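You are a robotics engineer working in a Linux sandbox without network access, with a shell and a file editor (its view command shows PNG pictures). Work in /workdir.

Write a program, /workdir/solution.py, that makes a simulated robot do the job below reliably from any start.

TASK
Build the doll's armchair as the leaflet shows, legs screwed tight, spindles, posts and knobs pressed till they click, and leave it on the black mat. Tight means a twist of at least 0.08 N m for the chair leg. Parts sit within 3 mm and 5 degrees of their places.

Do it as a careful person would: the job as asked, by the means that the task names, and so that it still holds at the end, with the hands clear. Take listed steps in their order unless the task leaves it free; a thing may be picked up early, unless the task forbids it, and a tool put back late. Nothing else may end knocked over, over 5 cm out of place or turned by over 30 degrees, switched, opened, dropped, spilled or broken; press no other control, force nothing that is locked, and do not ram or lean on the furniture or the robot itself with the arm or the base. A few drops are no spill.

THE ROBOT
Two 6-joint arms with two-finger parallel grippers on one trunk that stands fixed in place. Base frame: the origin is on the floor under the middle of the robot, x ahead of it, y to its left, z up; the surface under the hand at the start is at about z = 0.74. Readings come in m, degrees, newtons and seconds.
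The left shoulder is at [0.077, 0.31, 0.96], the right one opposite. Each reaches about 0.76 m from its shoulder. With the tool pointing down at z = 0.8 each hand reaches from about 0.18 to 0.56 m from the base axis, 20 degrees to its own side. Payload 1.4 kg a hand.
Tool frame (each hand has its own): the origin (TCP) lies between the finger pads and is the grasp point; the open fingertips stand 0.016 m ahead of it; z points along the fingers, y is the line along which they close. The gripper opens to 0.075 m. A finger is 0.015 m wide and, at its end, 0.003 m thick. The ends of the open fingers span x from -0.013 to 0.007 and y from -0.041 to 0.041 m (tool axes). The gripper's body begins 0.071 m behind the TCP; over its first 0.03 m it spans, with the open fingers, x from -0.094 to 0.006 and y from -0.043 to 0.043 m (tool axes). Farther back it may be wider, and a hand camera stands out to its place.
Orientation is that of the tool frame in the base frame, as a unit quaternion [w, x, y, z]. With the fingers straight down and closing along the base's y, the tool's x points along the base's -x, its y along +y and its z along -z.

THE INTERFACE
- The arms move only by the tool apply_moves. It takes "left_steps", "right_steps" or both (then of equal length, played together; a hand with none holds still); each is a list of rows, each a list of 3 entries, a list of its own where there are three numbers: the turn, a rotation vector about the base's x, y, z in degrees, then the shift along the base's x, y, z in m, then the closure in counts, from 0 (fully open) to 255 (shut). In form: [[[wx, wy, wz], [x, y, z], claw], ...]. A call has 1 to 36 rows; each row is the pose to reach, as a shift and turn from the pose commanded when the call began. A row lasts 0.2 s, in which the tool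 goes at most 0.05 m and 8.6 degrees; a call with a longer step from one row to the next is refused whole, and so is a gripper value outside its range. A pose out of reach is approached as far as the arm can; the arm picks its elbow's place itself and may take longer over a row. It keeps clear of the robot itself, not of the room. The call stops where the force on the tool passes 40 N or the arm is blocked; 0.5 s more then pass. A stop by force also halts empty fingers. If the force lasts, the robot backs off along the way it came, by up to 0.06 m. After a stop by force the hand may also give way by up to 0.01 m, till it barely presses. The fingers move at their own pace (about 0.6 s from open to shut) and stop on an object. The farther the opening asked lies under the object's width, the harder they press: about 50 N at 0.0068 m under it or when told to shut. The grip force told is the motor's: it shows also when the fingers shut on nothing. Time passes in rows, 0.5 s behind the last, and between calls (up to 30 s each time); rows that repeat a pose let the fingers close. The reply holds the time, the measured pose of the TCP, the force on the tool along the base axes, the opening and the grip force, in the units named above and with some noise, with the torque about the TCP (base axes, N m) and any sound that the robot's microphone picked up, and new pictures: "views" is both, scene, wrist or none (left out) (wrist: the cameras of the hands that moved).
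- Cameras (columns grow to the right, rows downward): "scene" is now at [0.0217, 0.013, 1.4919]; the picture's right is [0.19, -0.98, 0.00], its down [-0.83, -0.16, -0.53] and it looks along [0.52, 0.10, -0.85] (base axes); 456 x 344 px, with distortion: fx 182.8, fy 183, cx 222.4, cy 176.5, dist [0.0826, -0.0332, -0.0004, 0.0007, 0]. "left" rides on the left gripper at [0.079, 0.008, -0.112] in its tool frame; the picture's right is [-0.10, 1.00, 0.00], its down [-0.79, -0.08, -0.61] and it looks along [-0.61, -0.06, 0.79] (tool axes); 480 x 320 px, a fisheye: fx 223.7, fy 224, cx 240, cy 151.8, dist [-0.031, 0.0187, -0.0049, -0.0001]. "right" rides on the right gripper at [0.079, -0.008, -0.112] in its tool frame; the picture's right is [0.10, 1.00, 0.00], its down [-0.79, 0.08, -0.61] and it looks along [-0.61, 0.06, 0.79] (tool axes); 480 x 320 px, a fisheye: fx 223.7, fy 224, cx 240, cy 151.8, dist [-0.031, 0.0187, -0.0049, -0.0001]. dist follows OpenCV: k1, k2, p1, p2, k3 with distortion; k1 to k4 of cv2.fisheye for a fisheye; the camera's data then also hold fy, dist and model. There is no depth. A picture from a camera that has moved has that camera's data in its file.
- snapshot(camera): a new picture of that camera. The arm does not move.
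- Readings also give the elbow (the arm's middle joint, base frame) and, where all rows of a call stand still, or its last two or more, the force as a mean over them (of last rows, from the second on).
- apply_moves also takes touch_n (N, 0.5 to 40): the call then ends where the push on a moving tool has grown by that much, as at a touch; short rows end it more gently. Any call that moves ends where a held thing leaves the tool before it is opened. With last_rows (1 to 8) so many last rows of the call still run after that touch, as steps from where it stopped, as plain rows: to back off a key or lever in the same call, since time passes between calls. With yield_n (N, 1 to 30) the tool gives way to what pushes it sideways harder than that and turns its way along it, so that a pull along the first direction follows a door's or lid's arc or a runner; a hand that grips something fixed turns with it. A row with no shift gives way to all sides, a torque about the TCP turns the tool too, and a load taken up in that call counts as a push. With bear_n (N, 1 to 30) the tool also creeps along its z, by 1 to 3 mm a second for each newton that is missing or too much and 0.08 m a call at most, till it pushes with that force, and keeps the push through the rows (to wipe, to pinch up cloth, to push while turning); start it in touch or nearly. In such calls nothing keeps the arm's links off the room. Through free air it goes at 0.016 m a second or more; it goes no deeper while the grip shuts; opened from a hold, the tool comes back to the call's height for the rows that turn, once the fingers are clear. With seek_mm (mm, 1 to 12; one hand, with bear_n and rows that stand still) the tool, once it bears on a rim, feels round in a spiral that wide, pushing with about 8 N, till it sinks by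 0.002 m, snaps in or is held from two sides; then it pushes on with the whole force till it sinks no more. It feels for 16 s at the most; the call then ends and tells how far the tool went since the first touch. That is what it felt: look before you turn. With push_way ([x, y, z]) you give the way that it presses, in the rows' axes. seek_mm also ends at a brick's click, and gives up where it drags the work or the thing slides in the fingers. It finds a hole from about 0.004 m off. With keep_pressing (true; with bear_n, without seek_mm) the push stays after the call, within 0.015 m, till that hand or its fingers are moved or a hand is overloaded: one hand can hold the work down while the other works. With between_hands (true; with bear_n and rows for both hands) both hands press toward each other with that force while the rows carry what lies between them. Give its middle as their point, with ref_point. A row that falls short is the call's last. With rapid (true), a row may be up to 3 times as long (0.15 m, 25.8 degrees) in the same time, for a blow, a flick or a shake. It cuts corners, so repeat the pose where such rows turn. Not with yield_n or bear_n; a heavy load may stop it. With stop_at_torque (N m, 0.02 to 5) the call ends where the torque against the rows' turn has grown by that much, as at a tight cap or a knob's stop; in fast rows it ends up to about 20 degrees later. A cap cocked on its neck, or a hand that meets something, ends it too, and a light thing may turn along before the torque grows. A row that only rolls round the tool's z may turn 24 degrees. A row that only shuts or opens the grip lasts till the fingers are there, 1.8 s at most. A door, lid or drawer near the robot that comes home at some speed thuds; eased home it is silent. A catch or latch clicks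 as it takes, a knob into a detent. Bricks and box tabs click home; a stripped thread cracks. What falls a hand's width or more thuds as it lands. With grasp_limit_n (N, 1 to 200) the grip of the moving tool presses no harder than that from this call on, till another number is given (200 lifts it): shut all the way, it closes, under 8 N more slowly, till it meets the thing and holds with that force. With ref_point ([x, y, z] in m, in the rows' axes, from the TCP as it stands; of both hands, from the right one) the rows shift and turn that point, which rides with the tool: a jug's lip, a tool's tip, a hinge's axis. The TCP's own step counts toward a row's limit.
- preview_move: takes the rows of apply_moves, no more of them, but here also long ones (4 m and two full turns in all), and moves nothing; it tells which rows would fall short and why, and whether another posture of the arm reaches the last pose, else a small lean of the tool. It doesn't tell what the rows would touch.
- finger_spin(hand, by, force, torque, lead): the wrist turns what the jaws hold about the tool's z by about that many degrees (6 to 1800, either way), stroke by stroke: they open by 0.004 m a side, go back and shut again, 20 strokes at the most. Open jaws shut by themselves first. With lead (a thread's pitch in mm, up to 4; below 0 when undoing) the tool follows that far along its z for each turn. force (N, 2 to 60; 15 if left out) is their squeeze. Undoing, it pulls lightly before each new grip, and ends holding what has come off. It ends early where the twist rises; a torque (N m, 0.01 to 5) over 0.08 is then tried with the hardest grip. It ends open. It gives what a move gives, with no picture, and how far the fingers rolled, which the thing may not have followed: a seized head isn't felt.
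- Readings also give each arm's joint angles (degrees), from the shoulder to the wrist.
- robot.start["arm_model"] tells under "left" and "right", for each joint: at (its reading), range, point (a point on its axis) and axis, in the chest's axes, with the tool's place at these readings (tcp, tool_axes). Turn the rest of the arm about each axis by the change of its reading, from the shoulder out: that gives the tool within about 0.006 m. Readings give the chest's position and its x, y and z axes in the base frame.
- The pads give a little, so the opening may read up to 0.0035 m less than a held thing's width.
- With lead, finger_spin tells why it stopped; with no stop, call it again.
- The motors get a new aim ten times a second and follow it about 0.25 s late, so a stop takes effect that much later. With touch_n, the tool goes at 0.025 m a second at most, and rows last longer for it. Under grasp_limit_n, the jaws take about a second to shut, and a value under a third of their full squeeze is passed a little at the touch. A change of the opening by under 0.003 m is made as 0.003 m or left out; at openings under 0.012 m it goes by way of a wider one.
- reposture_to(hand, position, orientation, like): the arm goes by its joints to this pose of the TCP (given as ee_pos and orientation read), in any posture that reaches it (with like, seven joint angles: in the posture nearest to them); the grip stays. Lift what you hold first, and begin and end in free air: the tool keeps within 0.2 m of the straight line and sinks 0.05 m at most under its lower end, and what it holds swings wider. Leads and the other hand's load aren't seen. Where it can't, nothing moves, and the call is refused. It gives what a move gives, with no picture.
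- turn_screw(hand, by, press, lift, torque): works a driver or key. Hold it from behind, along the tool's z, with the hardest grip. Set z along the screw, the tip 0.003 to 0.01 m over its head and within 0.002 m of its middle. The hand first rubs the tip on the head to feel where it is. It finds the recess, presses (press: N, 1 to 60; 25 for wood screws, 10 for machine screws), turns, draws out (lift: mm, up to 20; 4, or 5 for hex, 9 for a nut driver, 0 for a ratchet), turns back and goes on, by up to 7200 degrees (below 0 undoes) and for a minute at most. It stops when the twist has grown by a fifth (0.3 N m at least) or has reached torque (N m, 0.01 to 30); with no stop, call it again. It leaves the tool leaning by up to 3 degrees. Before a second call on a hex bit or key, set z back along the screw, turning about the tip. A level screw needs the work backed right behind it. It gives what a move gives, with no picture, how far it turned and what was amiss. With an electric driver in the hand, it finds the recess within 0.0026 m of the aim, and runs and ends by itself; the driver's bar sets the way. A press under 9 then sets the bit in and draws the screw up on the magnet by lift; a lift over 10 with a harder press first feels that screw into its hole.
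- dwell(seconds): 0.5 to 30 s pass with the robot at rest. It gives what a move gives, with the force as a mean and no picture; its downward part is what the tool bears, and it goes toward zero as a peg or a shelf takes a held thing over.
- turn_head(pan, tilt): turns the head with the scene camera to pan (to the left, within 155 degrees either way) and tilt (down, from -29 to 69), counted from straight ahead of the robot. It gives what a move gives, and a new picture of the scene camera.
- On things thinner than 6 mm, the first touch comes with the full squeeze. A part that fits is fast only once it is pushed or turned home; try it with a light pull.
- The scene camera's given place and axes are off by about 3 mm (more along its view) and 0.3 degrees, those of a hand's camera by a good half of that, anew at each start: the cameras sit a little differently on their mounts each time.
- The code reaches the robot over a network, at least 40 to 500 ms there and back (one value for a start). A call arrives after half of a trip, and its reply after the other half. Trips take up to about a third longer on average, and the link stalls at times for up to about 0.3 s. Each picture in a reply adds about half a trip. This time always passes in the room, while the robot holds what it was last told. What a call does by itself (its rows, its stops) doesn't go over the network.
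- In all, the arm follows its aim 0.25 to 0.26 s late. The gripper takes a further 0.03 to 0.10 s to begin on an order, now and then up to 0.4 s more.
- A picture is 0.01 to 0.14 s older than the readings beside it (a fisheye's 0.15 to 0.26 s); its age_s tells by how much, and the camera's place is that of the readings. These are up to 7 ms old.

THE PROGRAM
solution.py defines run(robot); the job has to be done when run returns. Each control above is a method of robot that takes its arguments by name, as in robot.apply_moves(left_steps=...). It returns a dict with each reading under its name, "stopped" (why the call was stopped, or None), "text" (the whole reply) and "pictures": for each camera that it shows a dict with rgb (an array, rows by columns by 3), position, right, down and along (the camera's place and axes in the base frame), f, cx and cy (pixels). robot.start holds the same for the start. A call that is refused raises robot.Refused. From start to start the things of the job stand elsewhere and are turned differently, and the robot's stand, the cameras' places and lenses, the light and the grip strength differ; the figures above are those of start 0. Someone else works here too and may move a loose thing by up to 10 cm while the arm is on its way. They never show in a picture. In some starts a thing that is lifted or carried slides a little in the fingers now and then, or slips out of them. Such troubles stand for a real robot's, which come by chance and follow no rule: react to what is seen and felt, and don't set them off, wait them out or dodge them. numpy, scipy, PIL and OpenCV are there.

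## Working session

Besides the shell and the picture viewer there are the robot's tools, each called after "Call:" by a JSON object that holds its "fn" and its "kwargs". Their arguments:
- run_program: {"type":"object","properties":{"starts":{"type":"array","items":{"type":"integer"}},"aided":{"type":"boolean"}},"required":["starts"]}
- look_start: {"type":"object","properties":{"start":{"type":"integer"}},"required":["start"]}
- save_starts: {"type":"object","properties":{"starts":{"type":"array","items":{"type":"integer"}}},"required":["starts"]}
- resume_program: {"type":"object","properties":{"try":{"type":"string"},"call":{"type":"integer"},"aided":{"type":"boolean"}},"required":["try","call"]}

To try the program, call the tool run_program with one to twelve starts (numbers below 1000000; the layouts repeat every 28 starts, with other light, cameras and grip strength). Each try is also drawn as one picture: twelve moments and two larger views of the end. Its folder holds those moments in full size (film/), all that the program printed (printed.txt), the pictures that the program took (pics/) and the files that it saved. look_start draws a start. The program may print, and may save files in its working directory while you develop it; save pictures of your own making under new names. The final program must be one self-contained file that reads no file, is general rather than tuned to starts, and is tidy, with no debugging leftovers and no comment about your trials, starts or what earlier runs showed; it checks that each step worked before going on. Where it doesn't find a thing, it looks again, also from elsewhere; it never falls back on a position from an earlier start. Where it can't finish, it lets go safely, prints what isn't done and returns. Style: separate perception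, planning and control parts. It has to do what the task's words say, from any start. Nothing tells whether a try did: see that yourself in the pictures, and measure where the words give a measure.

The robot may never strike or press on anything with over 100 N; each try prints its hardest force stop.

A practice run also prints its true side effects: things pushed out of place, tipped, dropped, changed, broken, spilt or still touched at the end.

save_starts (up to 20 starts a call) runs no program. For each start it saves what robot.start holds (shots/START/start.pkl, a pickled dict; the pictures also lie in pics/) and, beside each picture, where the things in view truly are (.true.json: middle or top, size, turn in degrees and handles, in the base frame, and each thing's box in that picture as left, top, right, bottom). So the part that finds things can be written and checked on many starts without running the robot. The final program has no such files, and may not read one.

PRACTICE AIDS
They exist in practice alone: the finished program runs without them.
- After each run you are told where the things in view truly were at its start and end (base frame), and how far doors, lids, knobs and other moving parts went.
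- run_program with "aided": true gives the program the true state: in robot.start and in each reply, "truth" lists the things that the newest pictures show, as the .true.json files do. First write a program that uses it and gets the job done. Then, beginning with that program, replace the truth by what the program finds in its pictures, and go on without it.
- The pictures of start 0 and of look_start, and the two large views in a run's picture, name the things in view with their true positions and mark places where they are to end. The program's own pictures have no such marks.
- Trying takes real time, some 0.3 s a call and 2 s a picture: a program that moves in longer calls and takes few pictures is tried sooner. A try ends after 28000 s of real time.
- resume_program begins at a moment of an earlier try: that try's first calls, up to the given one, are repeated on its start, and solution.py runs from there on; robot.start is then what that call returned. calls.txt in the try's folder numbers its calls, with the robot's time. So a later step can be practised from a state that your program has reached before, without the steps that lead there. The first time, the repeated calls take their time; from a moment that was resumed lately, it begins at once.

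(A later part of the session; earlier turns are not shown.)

View /workdir/view/all0.png

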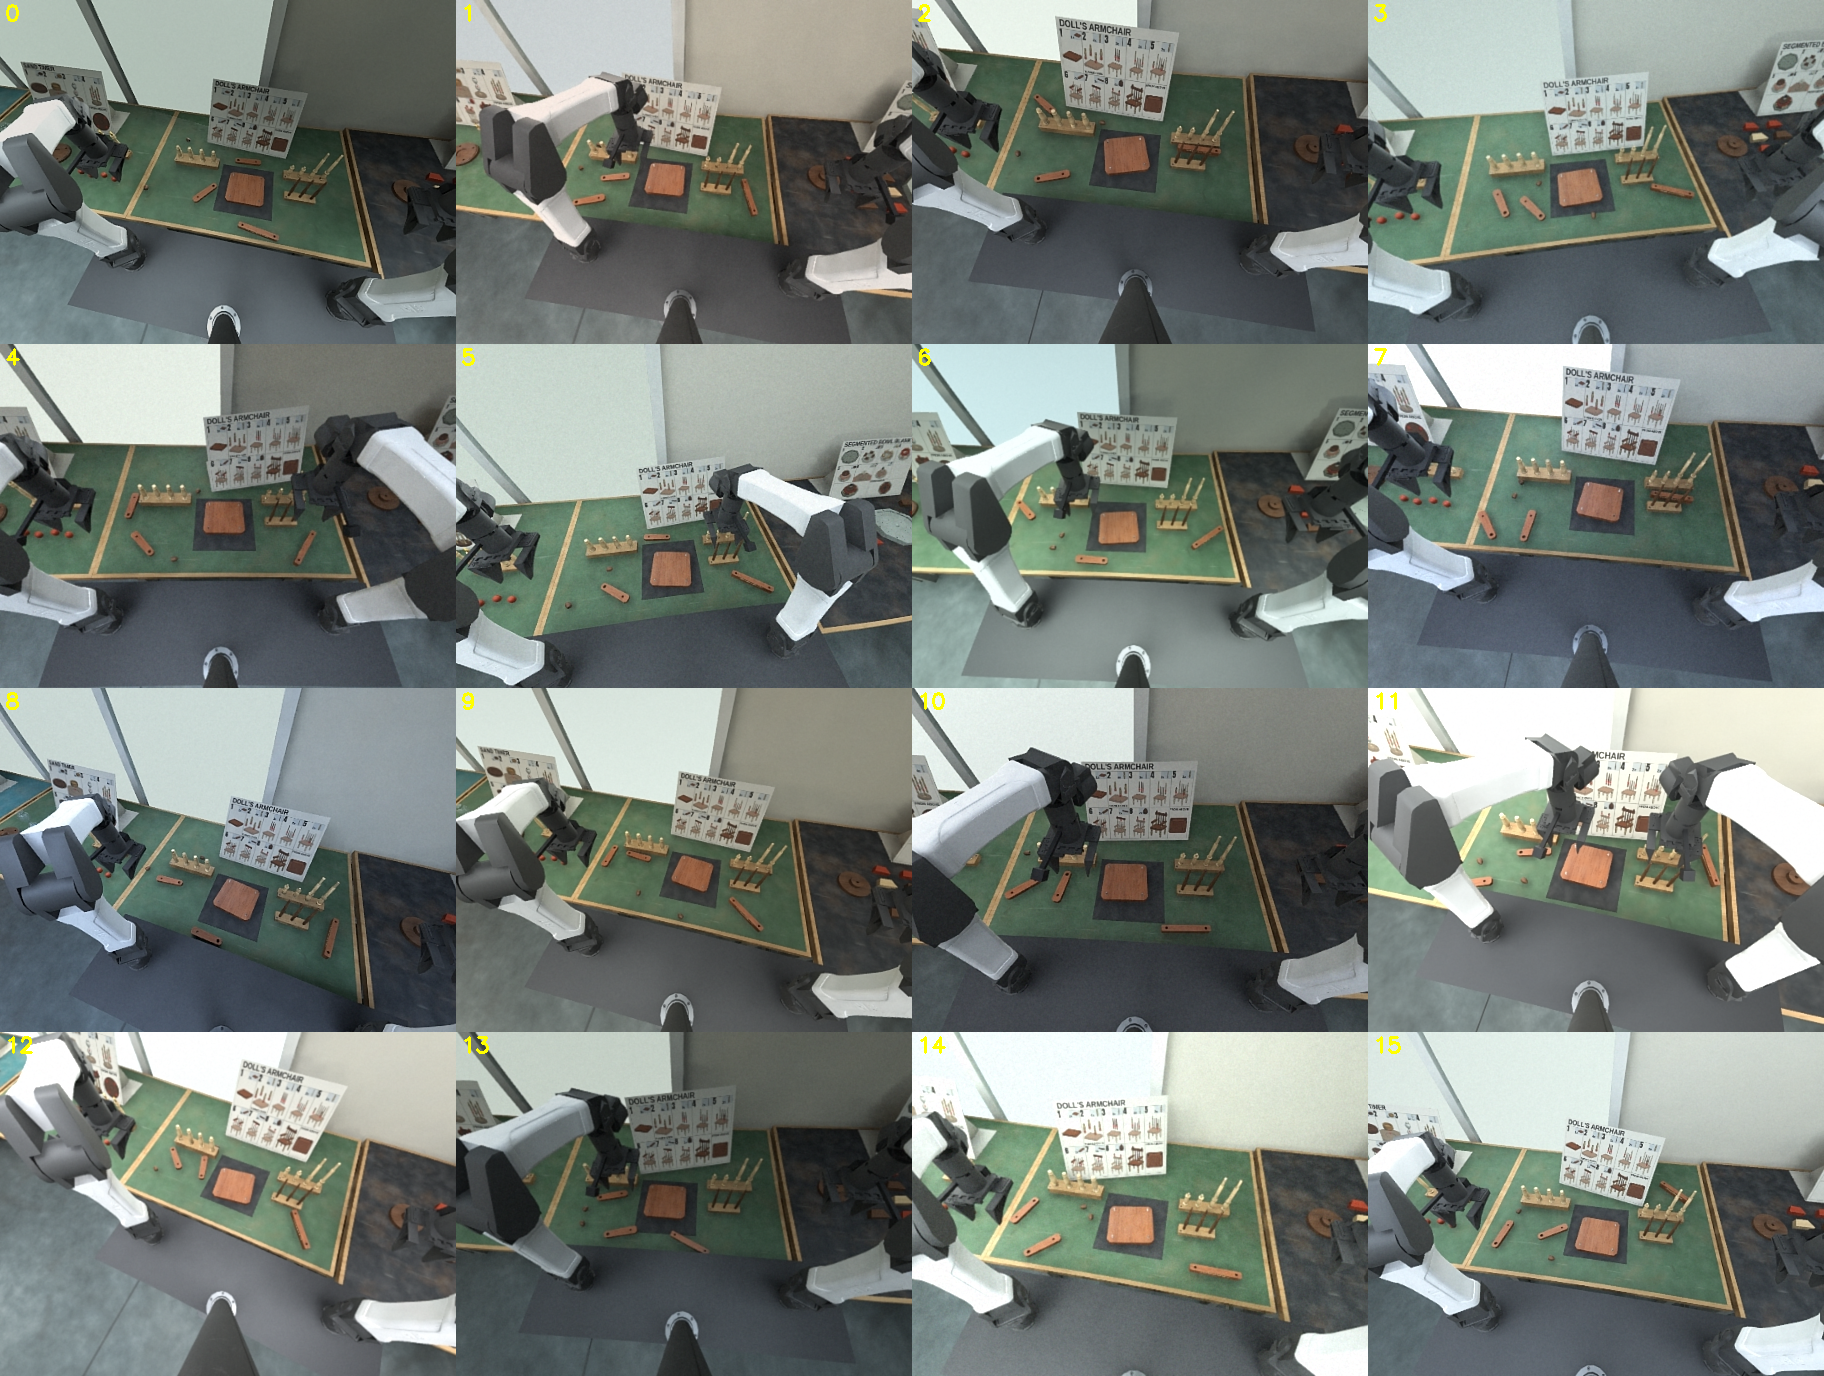

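```bash
cd /workdir; cat > tools/base.py <<'E'
import math, time, pickle
import numpy as np, cv2
from scipy.spatial.transform import Rotation as Rot
np.set_printoptions(precision=4, suppress=True, linewidth=200)
A=lambda *a: np.array(a[0] if len(a)==1 else a,float)
def qR(q): return Rot.from_quat([q[1],q[2],q[3],q[0]]).as_matrix()
def rv(v): return Rot.from_rotvec(np.radians(v)).as_matrix()
def Rz(d): return rv([0,0,d])
def Ry(d): return rv([0,d,0])
def Rx(d): return rv([d,0,0])
def logR(R): return np.degrees(Rot.from_matrix(R).as_rotvec())
DOWN=np.diag([-1.,1,-1])
class Cam:
    def __init__(s,p):
        s.p=A(p['position']); R=np.stack([p['right'],p['down'],p['along']],1).astype(float)
        u,_,vt=np.linalg.svd(R); s.R=u@vt
        s.f=A(p['f'],p.get('fy',p['f'])); s.c=A(p['cx'],p['cy']); s.d=A(p['dist']); s.fish=p['model']=='fisheye'; s.rgb=p.get('rgb')
    def proj(s,P):
        X=(np.asarray(P,float)-s.p)@s.R
        if s.fish:
            r=np.hypot(X[...,0],X[...,1])+1e-12; t=np.arctan2(r,X[...,2]); t2=t*t
            td=t*(1+t2*(s.d[0]+t2*(s.d[1]+t2*(s.d[2]+t2*s.d[3]))))
            return X[...,:2]*(td/r)[...,None]*s.f+s.c
        x=X[...,0]/X[...,2]; y=X[...,1]/X[...,2]; r2=x*x+y*y; k=1+r2*(s.d[0]+r2*(s.d[1]+r2*s.d[4]))
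        return np.stack([x*k+2*s.d[2]*x*y+s.d[3]*(r2+2*x*x), y*k+s.d[2]*(r2+2*y*y)+2*s.d[3]*x*y],-1)*s.f+s.c
    def ray(s,uv):
        uv=np.asarray(uv,float); sh=uv.shape[:-1]
        K=np.array([[s.f[0],0,s.c[0]],[0,s.f[1],s.c[1]],[0,0,1]])
        if s.fish:
            m=(uv.reshape(-1,2)-s.c)/s.f; td=np.hypot(m[:,0],m[:,1])+1e-12; t=td.copy()
            for _ in range(8):
                t2=t*t; t=td/(1+t2*(s.d[0]+t2*(s.d[1]+t2*(s.d[2]+t2*s.d[3]))))
            v=np.c_[m*(np.sin(t)/td)[:,None],np.cos(t)]
        else:
            m=cv2.undistortPoints(uv.reshape(-1,1,2),K,s.d).reshape(-1,2); v=np.c_[m,np.ones(len(m))]; v/=np.linalg.norm(v,axis=1)[:,None]
        return (v@s.R.T).reshape(sh+(3,))
    def hit(s,uv,z):
        v=s.ray(uv); return s.p+v*((z-s.p[2])/v[...,2])[...,None]
E
python3 - <<'E'
import sys; sys.path.insert(0,'/workdir/tools')
from base import *
d=pickle.load(open('/workdir/shots/0/start.pkl','rb'))
c=Cam(d['pictures']['scene'])
f=lambda x,y:A(x/5+110-0.4,y/5+60-0.4)
for n,p in dict(bl=(487,412),br=(880,492),k1=(390,398),k2=(180,636),t1=(85,785),t2=(1000,985),t3=(1290,1000),t4=(1160,355),t5=(340,260)).items(): print(n,c.hit(f(*p),0.74))
for p in [(517,93),(990,168)]:
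  for z in [0.9,0.95,1.0]: print(c.hit(f(*p),z))
E
```

```text
bl [0.6852 0.2264 0.74  ]
br [ 0.6532 -0.1949  0.74  ]
k1 [0.6845 0.336  0.74  ]
k2 [0.3604 0.4401 0.74  ]
t1 [0.2128 0.4583 0.74  ]
t2 [ 0.1987 -0.2837  0.74  ]
t3 [ 0.2316 -0.4861  0.74  ]
t4 [ 0.9011 -0.4899  0.74  ]
t5 [0.8902 0.4593 0.74  ]
[1.0076 0.256  0.9   ]
[0.9243 0.2355 0.95  ]
[0.841 0.215 1.   ]
[ 0.9607 -0.251   0.9   ]
[ 0.8814 -0.2287  0.95  ]
[ 0.802  -0.2064  1.    ]
```

```bash
cd /workdir; cat > tools/ctl.py <<'E'
class Bot:
    def __init__(s,robot):
        s.r=robot; s.last=robot.start; s.log=[]; s.n=0
        s.cmd={h:[A(s.last[h+'_ee_pos']),qR(s.last[h+'_orientation'])] for h in('left','right')}
        s.claw={'left':0,'right':0}
        s.rec('start',{},robot.start)
    def rec(s,name,kw,r):
        s.log.append((name,kw,{k:v for k,v in r.items()},{h:(c[0].copy(),c[1].copy()) for h,c in s.cmd.items()}))
    def save(s):
        pickle.dump(s.log,open('log.pkl','wb'))
    def call(s,name,**kw):
        r=getattr(s.r,name)(**kw)
        if 'left_ee_pos' in r: s.last=r
        s.n+=1; s.rec(name,kw,r); return r
    def pose(s,h): return A(s.last[h+'_ee_pos']),qR(s.last[h+'_orientation'])
    def rows(s,h,p,R,claw,v=0.03,w=7,hold=0):
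        p0,R0=s.cmd[h]; d=A(p)-p0; t=logR(R@R0.T)
        n=max(1,int(math.ceil(max(np.linalg.norm(d)/v,np.linalg.norm(t)/w))))
        return [[list(map(float,t*min(i,n)/n)),list(map(float,d*min(i,n)/n)),int(claw)] for i in range(1,n+1+hold)]
    def go(s,h,p,R=None,claw=None,v=0.03,w=7,hold=0,show=True,**kw):
        R=s.cmd[h][1] if R is None else R
        if claw is not None: s.claw[h]=claw
        rows=s.rows(h,p,R,s.claw[h],v,w,hold)
        s.cmd[h]=[A(p),R]
        r=s.call('apply_moves',**{h+'_steps':rows},**kw)
        if show:
            pp,RR=s.pose(h)
            print(s.n,h,'t',r['time_s'],'cmd',A(p),'err mm',((pp-A(p))*1e3).round(1),'deg',logR(RR@R.T).round(1),'F',r[h+'_wrist_force'],'T',r[h+'_ft_torque'],'w',r[h+'_gripper_width'],'q',r[h+'_joint angles'],r['stopped'])
        return r
E
cat > exp1.py <<'E'
def run(robot):
    b=Bot(robot)
    import os; print(os.getcwd(), os.listdir('.'))
    try:
        # leaflet
        for y in (0.16,0.08,0.0):
            for x,z,pitch in ((0.66,0.93,45),(0.61,0.85,45)):
                r=b.go('left',[x,y,z],Ry(-pitch)@DOWN,hold=2,views='wrist')
        print(r['text'])
        b.go('left',[0.45,0.1,0.97],DOWN,hold=2,views='wrist')
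        b.go('left',[0.45,0.0,0.85],DOWN,hold=2,views='wrist')
        b.go('left',[0.50,0.05,0.80],DOWN,hold=2,views='wrist')
        b.go('left',[0.42,0.17,0.80],DOWN,hold=2,views='wrist')
        b.go('left',[0.45,0.245,0.83],Ry(-30)@DOWN,hold=2,views='wrist')
        b.go('left',[0.40,0.44,0.83],DOWN,hold=2,views='wrist')
        b.go('left',[0.38,0.44,0.79],DOWN,hold=2,views='wrist')
        r=b.go('left',[0.30,0.44,0.95],DOWN,hold=2,views='both')
        print(r.get('truth'))
        b.go('right',[0.30,-0.1,0.95],DOWN,hold=2,views='wrist')
        b.go('right',[0.28,-0.08,0.81],DOWN,hold=2,views='wrist')
        b.go('right',[0.33,-0.15,0.86],Ry(-30)@DOWN,hold=2,views='wrist')
        b.go('right',[0.33,-0.25,0.86],Ry(-30)@DOWN,hold=2,views='wrist')
        b.go('right',[0.33,-0.25,0.98],Ry(-30)@DOWN,hold=2,views='wrist')
        b.go('right',[0.5,-0.25,0.98],Ry(-30)@DOWN,hold=2,views='wrist')
        b.go('right',[0.60,-0.08,0.98],Ry(-45)@DOWN,hold=2,views='wrist')
        b.go('right',[0.66,-0.08,0.93],Ry(-45)@DOWN,hold=2,views='wrist')
        b.go('right',[0.61,-0.08,0.85],Ry(-45)@DOWN,hold=2,views='wrist')
        r=b.go('right',[0.50,-0.08,0.98],DOWN,hold=2,views='wrist')
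        print(robot.preview_move(right_steps=[[[0,0,0],[0.5,0,0],0]])['text'])
        print(robot.dwell(seconds=1)['text'])
    finally:
        b.save()
E
cat tools/base.py tools/ctl.py exp1.py > solution.py
```

```text
(no output)
```

Call:
{"fn": "run_program", "kwargs": {"starts": [0], "aided": true}}

```text
start 0: the program ran to its end; ended at 57 s after 26 calls; force stops 0; side effects: none; picture: runs/004_start0/film.png
truly, at the start (base frame, m): black mat top [0.43, -0.012, 0.742], turned -90.0 degrees; chair seat middle [0.429, -0.013, 0.757], turned 90.0 degrees; chair arm middle [0.588, -0.006, 0.747], turned 4.0 degrees; chair arm middle [0.378, 0.165, 0.747], turned -130.0 degrees; crest rail middle [0.247, -0.083, 0.753], turned -99.0 degrees; chair leg middle [0.54, 0.327, 0.796], turned 90.0 degrees; chair leg middle [0.54, 0.271, 0.796], turned 90.0 degrees; chair leg middle [0.54, 0.215, 0.796], turned 90.0 degrees; chair leg middle [0.54, 0.159, 0.796], turned 90.0 degrees; dark back spindle middle [0.43, -0.202, 0.826], turned -90.0 degrees; dark back spindle middle [0.43, -0.247, 0.826], turned -90.0 degrees; dark back spindle middle [0.43, -0.293, 0.826], turned -90.0 degrees; tall back post middle [0.54, -0.296, 0.84], turned -90.0 degrees; tall back post middle [0.54, -0.345, 0.84], turned -90.0 degrees; short arm post middle [0.54, -0.2, 0.789], turned -90.0 degrees; short arm post middle [0.54, -0.248, 0.789], turned -90.0 degrees
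truly, at the end (base frame, m): black mat top [0.43, -0.012, 0.742], turned -90.0 degrees; chair seat middle [0.429, -0.012, 0.757], turned 90.0 degrees; chair arm middle [0.585, -0.106, 0.747], turned 3.0 degrees; chair arm middle [0.376, 0.166, 0.747], turned -130.0 degrees; crest rail middle [0.247, -0.083, 0.753], turned -99.0 degrees; chair leg middle [0.54, 0.327, 0.796], turned 90.0 degrees; chair leg middle [0.54, 0.271, 0.796], turned 90.0 degrees; chair leg middle [0.54, 0.215, 0.796], turned 90.0 degrees; chair leg middle [0.54, 0.159, 0.796], turned 93.0 degrees; dark back spindle middle [0.43, -0.202, 0.826], turned -90.0 degrees; dark back spindle middle [0.43, -0.247, 0.826], turned -90.0 degrees; dark back spindle middle [0.43, -0.293, 0.826], turned -90.0 degrees; tall back post middle [0.54, -0.296, 0.84], turned -90.0 degrees; tall back post middle [0.54, -0.345, 0.84], turned -90.0 degrees; short arm post middle [0.54, -0.2, 0.789], turned -90.0 degrees; short arm post middle [0.54, -0.248, 0.789], turned -90.0 degrees

17 right t 40.7 cmd [ 0.33 -0.15  0.86] err mm [-1.5  3.8  1.3] deg [0.2 0.7 0.2] F [2.7, 2.9, 0.3] T [0.04, 0.09, 0.0] w 0.075 q [34.2, 1.0, 0.0, 133.5, 20.4, 105.8, 30.6] None
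18 right t 42.8 cmd [ 0.33 -0.25  0.86] err mm [ 1.7  0.5 -0.2] deg [-0.4  0.6 -0.3] F [2.7, 2.0, 0.8] T [-0.02, 0.05, -0.04] w 0.075 q [12.8, -8.2, 0.0, 143.1, 16.3, 96.8, 11.3] None
19 right t 44.8 cmd [ 0.33 -0.25  0.98] err mm [-0.9 -2.2 -7.2] deg [-0.4  0.7 -0.2] F [-0.8, 1.3, -2.9] T [0.06, -0.07, -0.02] w 0.075 q [12.3, -16.7, 0.0, 122.4, 45.7, 96.5, 10.8] None
20 right t 47.2 cmd [ 0.5  -0.25  0.98] err mm [-0.4  1.8 -0.3] deg [-0.2 -0.4 -0.3] F [-5.3, 0.1, -2.2] T [-0.02, -0.08, -0.06] w 0.075 q [7.6, 19.4, 0.0, 84.2, 46.3, 94.2, 6.7] None
21 right t 49.8 cmd [ 0.6  -0.08  0.98] err mm [-0.4 -1.8  4.5] deg [ 0.2 -0.2  0.2] F [-5.9, -3.5, -2.5] T [0.02, -0.02, 0.07] w 0.075 q [25.6, 43.8, 0.0, 51.5, 42.4, 107.5, 18.6] None
22 right t 51.2 cmd [ 0.66 -0.08  0.93] err mm [-3.3  0.8  9.2] deg [ 0.2 -0.6 -0.5] F [-4.5, -1.6, -0.2] T [0.03, -0.08, -0.08] w 0.075 q [23.5, 67.9, 0.0, 17.0, 51.8, 106.7, 17.4] None
23 right t 53.2 cmd [ 0.61 -0.08  0.85] err mm [-5.4 -1.2 -6.2] deg [-0.4  1.2  0.2] F [5.9, 2.8, -0.4] T [-0.02, 0.02, 0.06] w 0.075 q [25.5, 50.2, 0.0, 71.7, 17.3, 107.5, 18.5] None
24 right t 54.9 cmd [ 0.5  -0.08  0.98] err mm [ 46.7  -0.5 -54.5] deg [ -0.2 -21.2   0.2] F [-4.0, -1.7, -1.1] T [-0.01, -0.09, 0.01] w 0.075 q [25.2, 63.2, 0.0, 20.2, 77.2, 99.1, 23.5] None
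right hand would fall short: row 1 (row 1: the arm can't take that pose from this posture; short by 0.5 m and 0.0 degrees; no clear posture reaches the last pose from here)
time_s: 56.9
left_ee_pos: [0.28, 0.4669, 0.9154]
left_orientation: [-0.001, -0.002, 1.0, -0.004]
left_wrist_force: [0.1, -0.4, -0.8]
left_mean force: [0.25, -0.1, -1.14]
left_ft_torque: [0.01, -0.07, 0.01]
left_gripper_width: 0.075
left_finger_force: 0.0
left_joint angles: [-32.5, 10.9, 0.0, 107.5, 62.0, 89.6, -32.3]
left_elbow: [0.1191, 0.3371, 1.2189]
right_ee_pos: [0.5461, -0.0803, 0.9259]
right_orientation: [0.184, -0.002, 0.983, -0.003]
right_wrist_force: [-4.3, -1.2, -0.7]
right_mean force: [-4.3, -2.23, -0.66]
right_ft_torque: [-0.03, 0.01, 0.02]
right_gripper_width: 0.075
right_finger_force: 0.0
right_joint angles: [25.3, 63.2, 0.0, 20.1, 77.4, 99.1, 23.5]
right_elbow: [0.291, -0.1911, 1.0789]
chest position: [0.0003, -0.0001, 0.96]
chest axes: [[1.0, 0.0, 0.0], [0.0, 1.0, 0.0], [0.0, 0.0, 1.0]]
head pan, tilt: [10.9, 58.0]
```

```bash
cd /workdir; ls -R runs/004_start0; cat runs/004_start0/printed.txt | cut -c1-600; cat runs/004_start0/calls.txt | cut -c1-200
```

```text
runs/004_start0:
calls.txt
film
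film.png
log.pkl
pics
printed.txt
solution.py

runs/004_start0/film:
00_0s.png
01_6s.png
02_12s.png
03_19s.png
04_26s.png
05_32s.png
06_32s.png
07_38s.png
08_45s.png
09_50s.png
10_55s.png
11_57s.png

runs/004_start0/pics:
000_left.json
000_left.png
000_right.json
000_right.png
000_scene.json
000_scene.png
001_left.json
001_left.png
002_left.json
002_left.png
004_left.json
004_left.png
005_left.json
005_left.png
006_left.json
006_left.png
008_left.json
008_left.png
009_left.json
009_left.png
010_left.json
010_left.png
012_left.json
012_left.png
013_left.json
013_left.png
014_left.json
014_left.png
016_left.json
016_left.png
017_left.json
017_left.png
018_left.json
018_left.png
018_scene.json
018_scene.png
019_right.json
019_right.png
020_right.json
020_right.png
022_right.json
022_right.png
023_right.json
023_right.png
024_right.json
024_right.png
026_right.json
026_right.png
027_right.json
027_right.png
029_right.json
029_right.png
030_right.json
030_right.png
031_right.json
031_right.png
/workdir/runs/004_start0 ['.link', 'solution.py', 'printed.txt', 'pics']
1 left t 4.4 cmd [0.66 0.16 0.93] err mm [-5.2  4.6  3.3] deg [ 0.4  1.  -0.3] F [-6.4, 2.7, -1.7] T [0.02, 0.08, -0.09] w 0.075 q [14.9, 51.3, 0.0, 49.7, 35.9, 100.3, 10.3] None
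2 left t 6.5 cmd [0.61 0.16 0.85] err mm [ 0.8  1.5 -5.8] deg [ 0.3  1.  -0.4] F [4.0, -1.3, -1.0] T [0.0, 0.03, -0.05] w 0.075 q [16.6, 44.5, 0.0, 82.6, 10.1, 101.5, 11.7] None
3 left t 8.3 cmd [0.66 0.08 0.93] err mm [-1.3  1.7 -2.8] deg [ 0.   0.1 -0.6] F [1.7, -0.1, 0.0] T [-0.02, -0.01, -0.02] w 0.075 q [23.0, 67.8, 0.0, 19.6, 49.9, 105.7, 16.2] None
4 left t 10.4 cmd [0.61 0.08 0.85] err mm [-0.5  3.4  7.3] deg [-0.7 -1.4 -0.4] F [-9.4, 4.9, 0.2] T [-0.04, -0.04, -0.06] w 0.075 q [25.0, 48.1, 0.0, 74.0, 14.0, 107.0, 17.9] None
5 left t 12.1 cmd [0.66 0.   0.93] err mm [-19.5  32.  -29.5] deg [ 0.2  0.6 -0.5] F [-0.8, 0.7, 0.1] T [-0.02, 0.06, -0.02] w 0.075 q [28.4, 71.7, 0.0, 17.6, 50.0, 109.3, 20.6] None
6 left t 14.1 cmd [0.61 0.   0.85] err mm [-16.7  28.6 -16.1] deg [-1.1 -1.5 -0.4] F [-8.4, 6.0, 0.9] T [-0.07, -0.05, -0.08] w 0.075 q [31.2, 52.8, 0.0, 70.6, 14.1, 111.1, 22.9] None
time_s: 14.1
left_ee_pos: [0.5933, 0.0286, 0.8339]
left_orientation: [0.395, 0.0, 0.919, -0.01]
left_wrist_force: [-8.4, 6.0, 0.9]
left_mean force: [-1.39, 1.44, -0.36]
left_ft_torque: [-0.07, -0.05, -0.08]
left_gripper_width: 0.075
left_finger_force: 0.0
left_joint angles: [31.2, 52.8, 0.0, 70.6, 14.1, 111.1, 22.9]
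left_elbow: [0.2572, 0.1812, 1.12]
right_ee_pos: [0.2555, -0.4785, 0.9868]
right_orientation: [0.0, 0.003, 1.0, -0.003]
right_wrist_force: [-0.2, 0.0, 0.4]
right_mean force: [-0.25, 0.11, -0.07]
right_ft_torque: [0.0, 0.0, -0.03]
right_gripper_width: 0.075
right_finger_force: 0.1
right_joint angles: [-36.6, 5.5, 0.0, 97.2, 77.0, 90.3, -36.3]
right_elbow: [0.0969, -0.3271, 1.2231]
left joints allow a turn about the tool's z of: [140.0, -90.0]
chest position: [0.0003, -0.0001, 0.96]
chest axes: [[1.0, 0.0, 0.0], [0.0, 1.0, 0.0], [0.0, 0.0, 1.0]]
head pan, tilt: [10.9, 58.0]
7 left t 16.9 cmd [0.45 0.1  0.97] err mm [-23.6  27.3 -36.8] deg [1.  0.7 0.2] F [-0.6, -0.5, -1.3] T [0.02, -0.03, 0.01] w 0.075 q [23.0, 42.4, 0.0, 57.2, 81.4, 90.6, 23.2] None
8 left t 19.4 cmd [0.45 0.   0.85] err mm [-21.4  32.  -23.2] deg [ 0.5 -0.1 -0.2] F [-4.6, 3.5, 0.0] T [0.1, 0.04, -0.03] w 0.075 q [33.2, 57.7, 0.0, 53.9, 68.7, 90.5, 33.0] None
9 left t 21.2 cmd [0.5  0.05 0.8 ] err mm [-23.3  29.8 -22.8] deg [ 0.3 -0.2  0.3] F [-6.7, 2.6, 0.8] T [0.04, 0.0, 0.02] w 0.075 q [25.7, 66.8, 0.0, 47.5, 65.7, 90.4, 26.0] None
10 left t 23.4 cmd [0.42 0.17 0.8 ] err mm [-19.   28.8 -30.3] deg [-0.6  0.  -0.3] F [3.9, 0.4, -1.2] T [-0.07, -0.03, -0.07] w 0.075 q [14.5, 41.2, 0.0, 98.6, 40.0, 89.4, 14.2] None
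11 left t 25.6 cmd [0.45  0.245 0.83 ] err mm [-20.2  26.3 -28.9] deg [-0.1  0.5  0.1] F [3.0, -0.5, -2.3] T [-0.03, 0.03, 0.01] w 0.075 q [4.9, 20.1, 0.0, 128.0, 2.5, 92.3, 4.4] None
12 left t 28.2 cmd [0.4  0.44 0.83] err mm [-19.   27.3 -25.2] deg [-0.2 -0.8  0.3] F [-4.4, -2.0, 0.9] T [-0.04, -0.04, 0.08] w 0.075 q [-24.9, 37.2, 0.0, 96.1, 46.0, 89.5, -24.6] None
13 left t 29.9 cmd [0.38 0.44 0.79] err mm [-13.9  27.7 -21.8] deg [ 0.  -1.   0.2] F [0.9, 0.1, 1.4] T [-0.06, 0.02, 0.03] w 0.075 q [-25.8, 39.0, 0.0, 103.0, 37.1, 89.5, -25.6] None
14 left t 32.3 cmd [0.3  0.44 0.95] err mm [-21.   25.5 -36.1] deg [-0.7  0.5  0.2] F [-0.3, -1.0, -2.4] T [-0.02, -0.03, 0.0] w 0.075 q [-32.4, 11.0, 0.0, 107.8, 62.0, 89.6, -32.3] None
[{'name': 'black mat', 'top': [0.43, -0.012, 0.742], 'size': [0.25, 0.25], 'yaw': -90.0}, {'name': 'chair seat', 'centre': [0.429, -0.012, 0.757], 'size': [0.168, 0.15, 0.029], 'yaw': 90.0, 'tilt': 180, 'foot_top_z': [0.742, 0.771]}, {'name': 'chair arm', 'centre': [0.585, -0.106, 0.747], 'size': [0.03, 0.127, 0.014], 'yaw': 3.0, 'tilt': 0, 'foot_top_z': [0.74, 0.754]}, {'name': 'chair arm', 'centre': [0.376, 0.166, 0.747], 'size': [0.03, 0.127, 0.014], 'yaw': -130.0, 'tilt': 0, 'foot_top_z': [0.74, 0.754]}, {'name': 'crest rail', 'centre': [0.247, -0.083, 0.753], 'size': [0.16, 0.02, 0.026], 
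15 right t 36.2 cmd [ 0.3  -0.1   0.95] err mm [-3.6  0.7 -0.7] deg [0.5 0.1 0.1] F [-3.0, -3.2, -1.4] T [0.05, -0.02, 0.03] w 0.075 q [35.4, 16.0, 0.0, 93.2, 70.6, 89.5, 35.3] None
16 right t 38.5 cmd [ 0.28 -0.08  0.81] err mm [1.5 3.6 5.2] deg [ 0.8 -0.3  0.1] F [0.2, -0.4, 2.2] T [0.0, 0.05, 0.02] w 0.075 q [39.9, 25.9, 0.0, 112.0, 41.3, 89.5, 39.8] None
17 right t 40.7 cmd [ 0.33 -0.15  0.86] err mm [-1.5  3.8  1.3] deg [0.2 0.7 0.2] F [2.7, 2.9, 0.3] T [0.04, 0.09, 0.0] w 0.075 q [34.2, 1.0, 0.0, 133.5, 20.4, 105.8, 30.6] None
18 right t 42.8 cmd [ 0.33 -0.25  0.86] err mm [ 1.7  0.5 -0.2] deg [-0.4  0.6 -0.3] F [2.7, 2.0, 0.8] T [-0.02, 0.05, -0.04] w 0.075 q [12.8, -8.2, 0.0, 143.1, 16.3, 96.8, 11.3] None
19 right t 44.8 cmd [ 0.33 -0.25  0.98] err mm [-0.9 -2.2 -7.2] deg [-0.4  0.7 -0.2] F [-0.8, 1.3, -2.9] T [0.06, -0.07, -0.02] w 0.075 q [12.3, -16.7, 0.0, 122.4, 45.7, 96.5, 10.8] None
20 right t 47.2 cmd [ 0.5  -0.25  0.98] err mm [-0.4  1.8 -0.3] deg [-0.2 -0.4 -0.3] F [-5.3, 0.1, -2.2] T [-0.02, -0.08, -0.06] w 0.075 q [7.6, 19.4, 0.0, 84.2, 46.3, 94.2, 6.7] None
21 right t 49.8 cmd [ 0.6  -0.08  0.98] err mm [-0.4 -1.8  4.5] deg [ 0.2 -0.2  0.2] F [-5.9, -3.5, -2.5] T [0.02, -0.02, 0.07] w 0.075 q [25.6, 43.8, 0.0, 51.5, 42.4, 107.5, 18.6] None
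22 right t 51.2 cmd [ 0.66 -0.08  0.93] err mm [-3.3  0.8  9.2] deg [ 0.2 -0.6 -0.5] F [-4.5, -1.6, -0.2] T [0.03, -0.08, -0.08] w 0.075 q [23.5, 67.9, 0.0, 17.0, 51.8, 106.7, 17.4] None
23 right t 53.2 cmd [ 0.61 -0.08  0.85] err mm [-5.4 -1.2 -6.2] deg [-0.4  1.2  0.2] F [5.9, 2.8, -0.4] T [-0.02, 0.02, 0.06] w 0.075 q [25.5, 50.2, 0.0, 71.7, 17.3, 107.5, 18.5] None
24 right t 54.9 cmd [ 0.5  -0.08  0.98] err mm [ 46.7  -0.5 -54.5] deg [ -0.2 -21.2   0.2] F [-4.0, -1.7, -1.1] T [-0.01, -0.09, 0.01] w 0.075 q [25.2, 63.2, 0.0, 20.2, 77.2, 99.1, 23.5] None
right hand would fall short: row 1 (row 1: the arm can't take that pose from this posture; short by 0.5 m and 0.0 degrees; no clear posture reaches the last pose from here)
time_s: 56.9
left_ee_pos: [0.28, 0.4669, 0.9154]
left_orientation: [-0.001, -0.002, 1.0, -0.004]
left_wrist_force: [0.1, -0.4, -0.8]
left_mean force: [0.25, -0.1, -1.14]
left_ft_torque: [0.01, -0.07, 0.01]
left_gripper_width: 0.075
left_finger_force: 0.0
left_joint angles: [-32.5, 10.9, 0.0, 107.5, 62.0, 89.6, -32.3]
left_elbow: [0.1191, 0.3371, 1.2189]
right_ee_pos: [0.5461, -0.0803, 0.9259]
right_orientation: [0.184, -0.002, 0.983, -0.003]
right_wrist_force: [-4.3, -1.2, -0.7]
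right_mean force: [-4.3, -2.23, -0.66]
right_ft_torque: [-0.03, 0.01, 0.02]
right_gripper_width: 0.075
right_finger_force: 0.0
right_joint angles: [25.3, 63.2, 0.0, 20.1, 77.4, 99.1, 23.5]
right_elbow: [0.291, -0.1911, 1.0789]
chest position: [0.0003, -0.0001, 0.96]
chest axes: [[1.0, 0.0, 0.0], [0.0, 1.0, 0.0], [0.0, 0.0, 1.0]]
head pan, tilt: [10.9, 58.0]
1 4.4 s apply_moves
2 6.5 s apply_moves
3 8.3 s apply_moves
4 10.4 s apply_moves
5 12.1 s apply_moves
6 14.1 s apply_moves
7 16.9 s apply_moves
8 19.4 s apply_moves
9 21.2 s apply_moves
10 23.4 s apply_moves
11 25.6 s apply_moves
12 28.2 s apply_moves
13 29.9 s apply_moves
14 32.3 s apply_moves
15 36.2 s apply_moves
16 38.5 s apply_moves
17 40.7 s apply_moves
18 42.8 s apply_moves
19 44.8 s apply_moves
20 47.2 s apply_moves
21 49.8 s apply_moves
22 51.2 s apply_moves
23 53.2 s apply_moves
24 54.9 s apply_moves
25 55.2 s preview_move
26 56.9 s dwell
```

View /workdir/runs/004_start0/film.png

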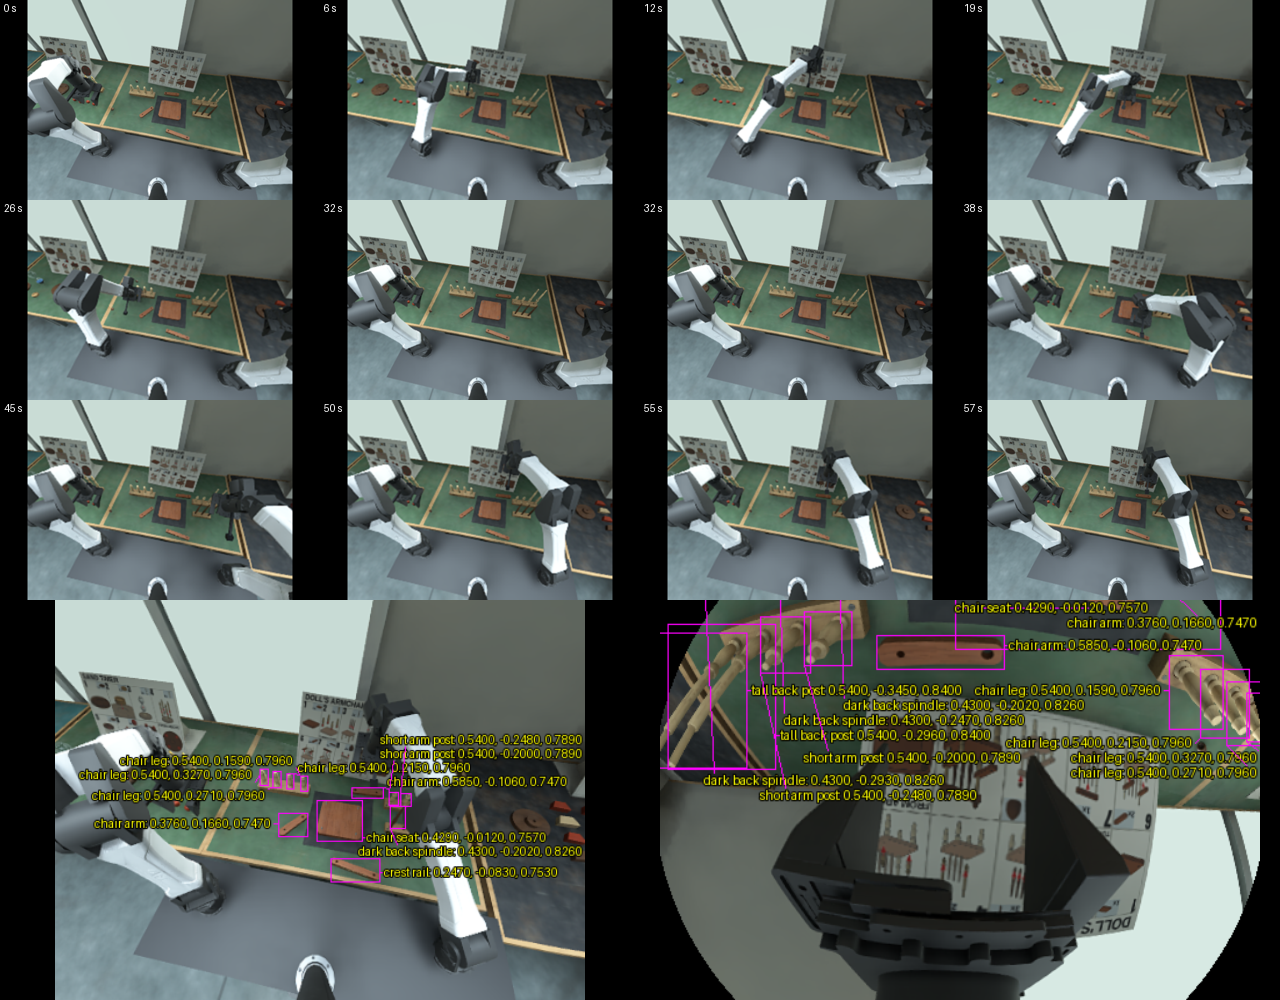

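```bash
cd /workdir; cat > tools/mont.py <<'E'
import sys,cv2,numpy as np,os
# mont.py out scale cols files...
out,sc,cols=sys.argv[1],float(sys.argv[2]),int(sys.argv[3])
ims=[]
for f in sys.argv[4:]:
    im=cv2.imread(f)
    if 'scene' not in f and im.shape[:2]==(320,480) and os.environ.get('ROT','1')=='1': im=im[::-1,::-1]
    if os.environ.get('G'): im=(255*(im/255.)**float(os.environ['G'])).astype(np.uint8)
    im=cv2.resize(im,None,fx=sc,fy=sc,interpolation=cv2.INTER_CUBIC)
    cv2.putText(im,os.path.basename(f)[:-4],(4,14),0,0.5,(0,255,255),1); ims.append(im)
H=max(i.shape[0] for i in ims); W=max(i.shape[1] for i in ims)
ims=[cv2.copyMakeBorder(i,0,H-i.shape[0],0,W-i.shape[1],0) for i in ims]
while len(ims)%cols: ims.append(np.zeros_like(ims[0]))
cv2.imwrite(out,np.vstack([np.hstack(ims[i:i+cols]) for i in range(0,len(ims),cols)]))
E
P=runs/004_start0/pics; G=0.7 python3 tools/mont.py view/a.png 2 2 $P/001_left.png $P/004_left.png $P/029_right.png $P/030_right.png
```

```text
(no output)
```

View /workdir/view/a.png

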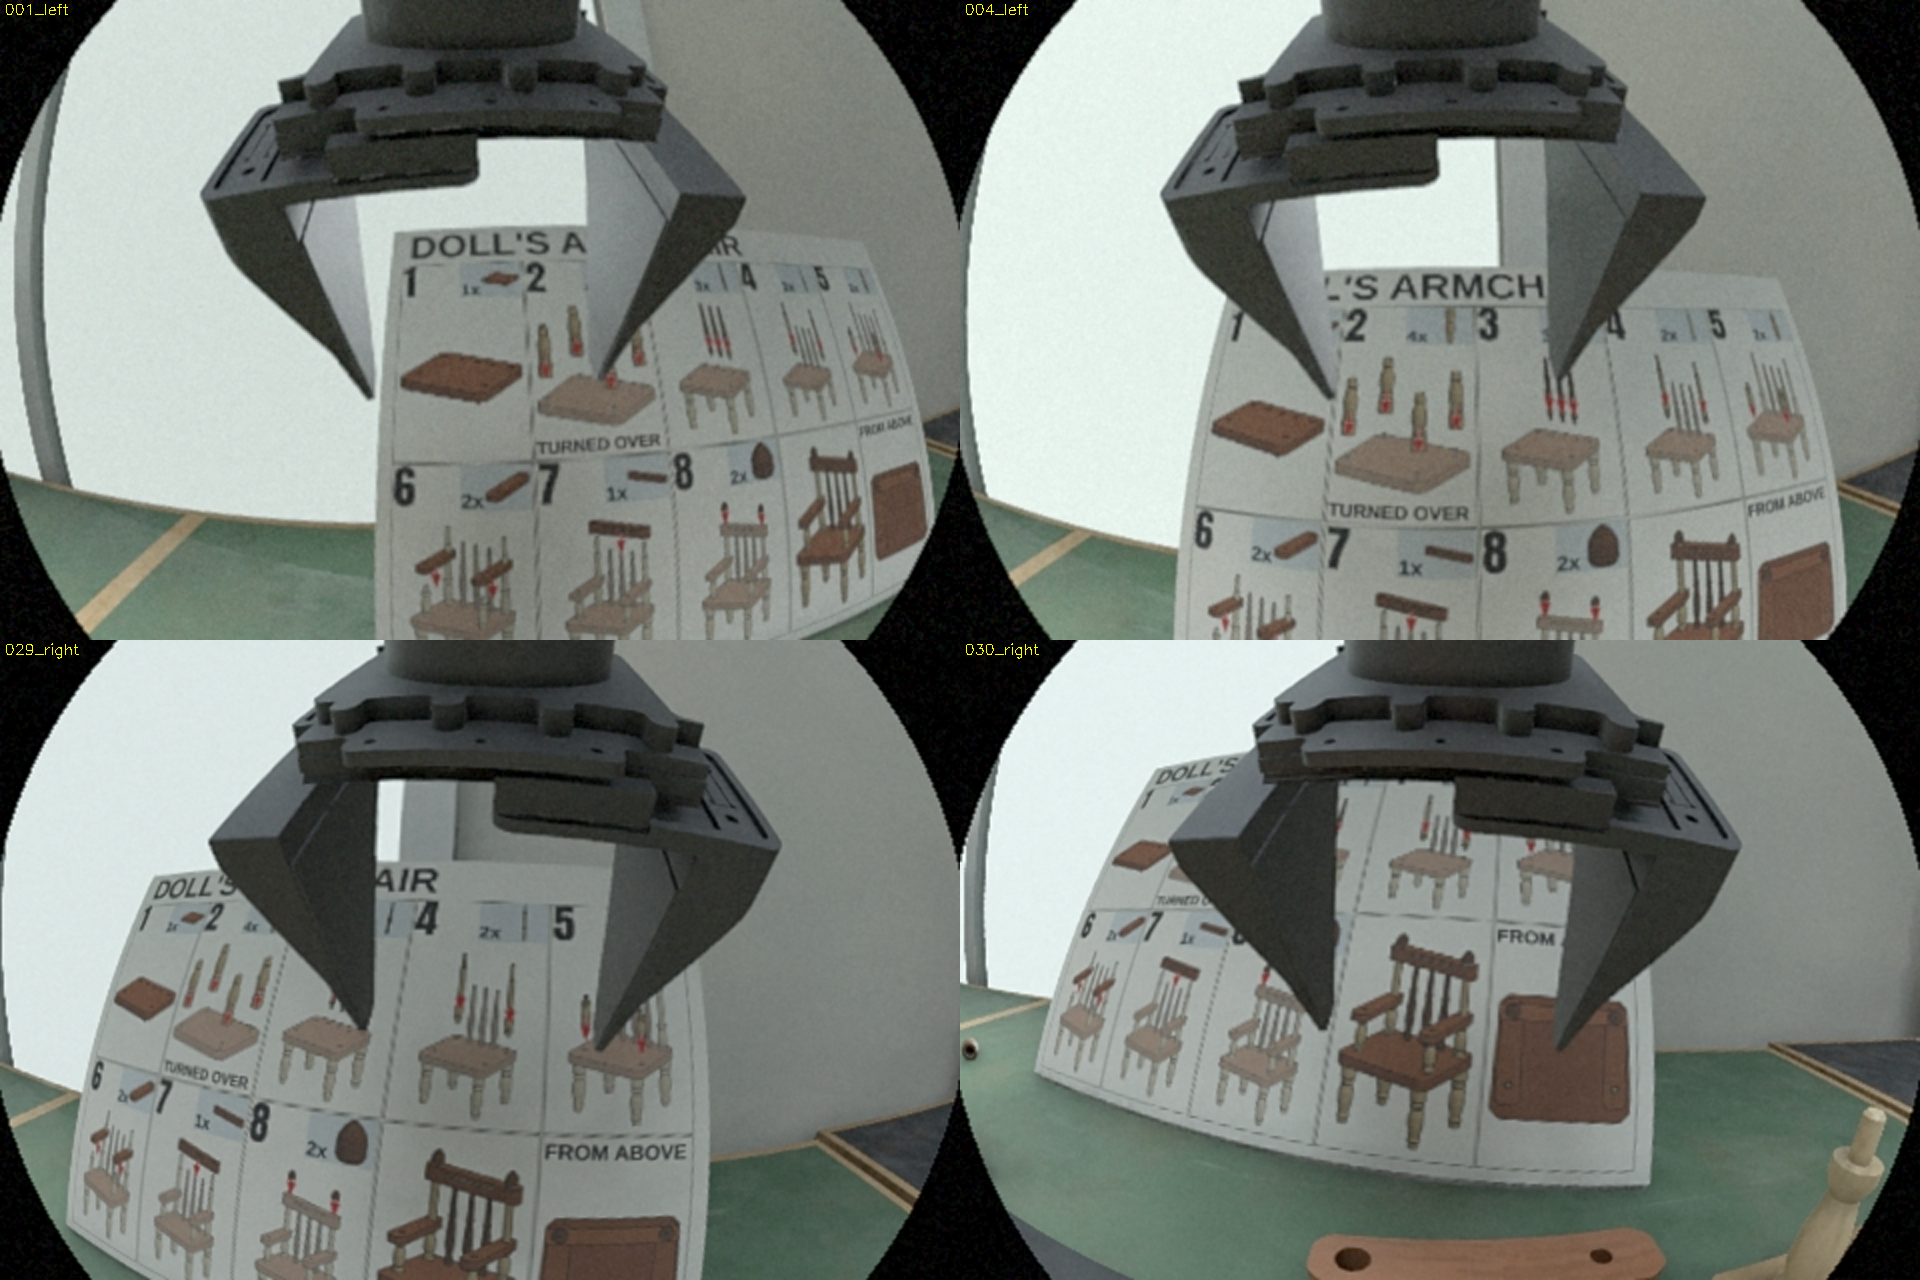

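```bash
cd /workdir; P=runs/004_start0/pics; G=0.7 python3 tools/mont.py view/a.png 2 2 $P/009_left.png $P/010_left.png $P/012_left.png $P/013_left.png $P/014_left.png $P/017_left.png;  G=0.7 python3 tools/mont.py view/b.png 2 2 $P/019_right.png $P/020_right.png $P/022_right.png $P/023_right.png $P/024_right.png $P/026_right.png
```

```text
(no output)
```

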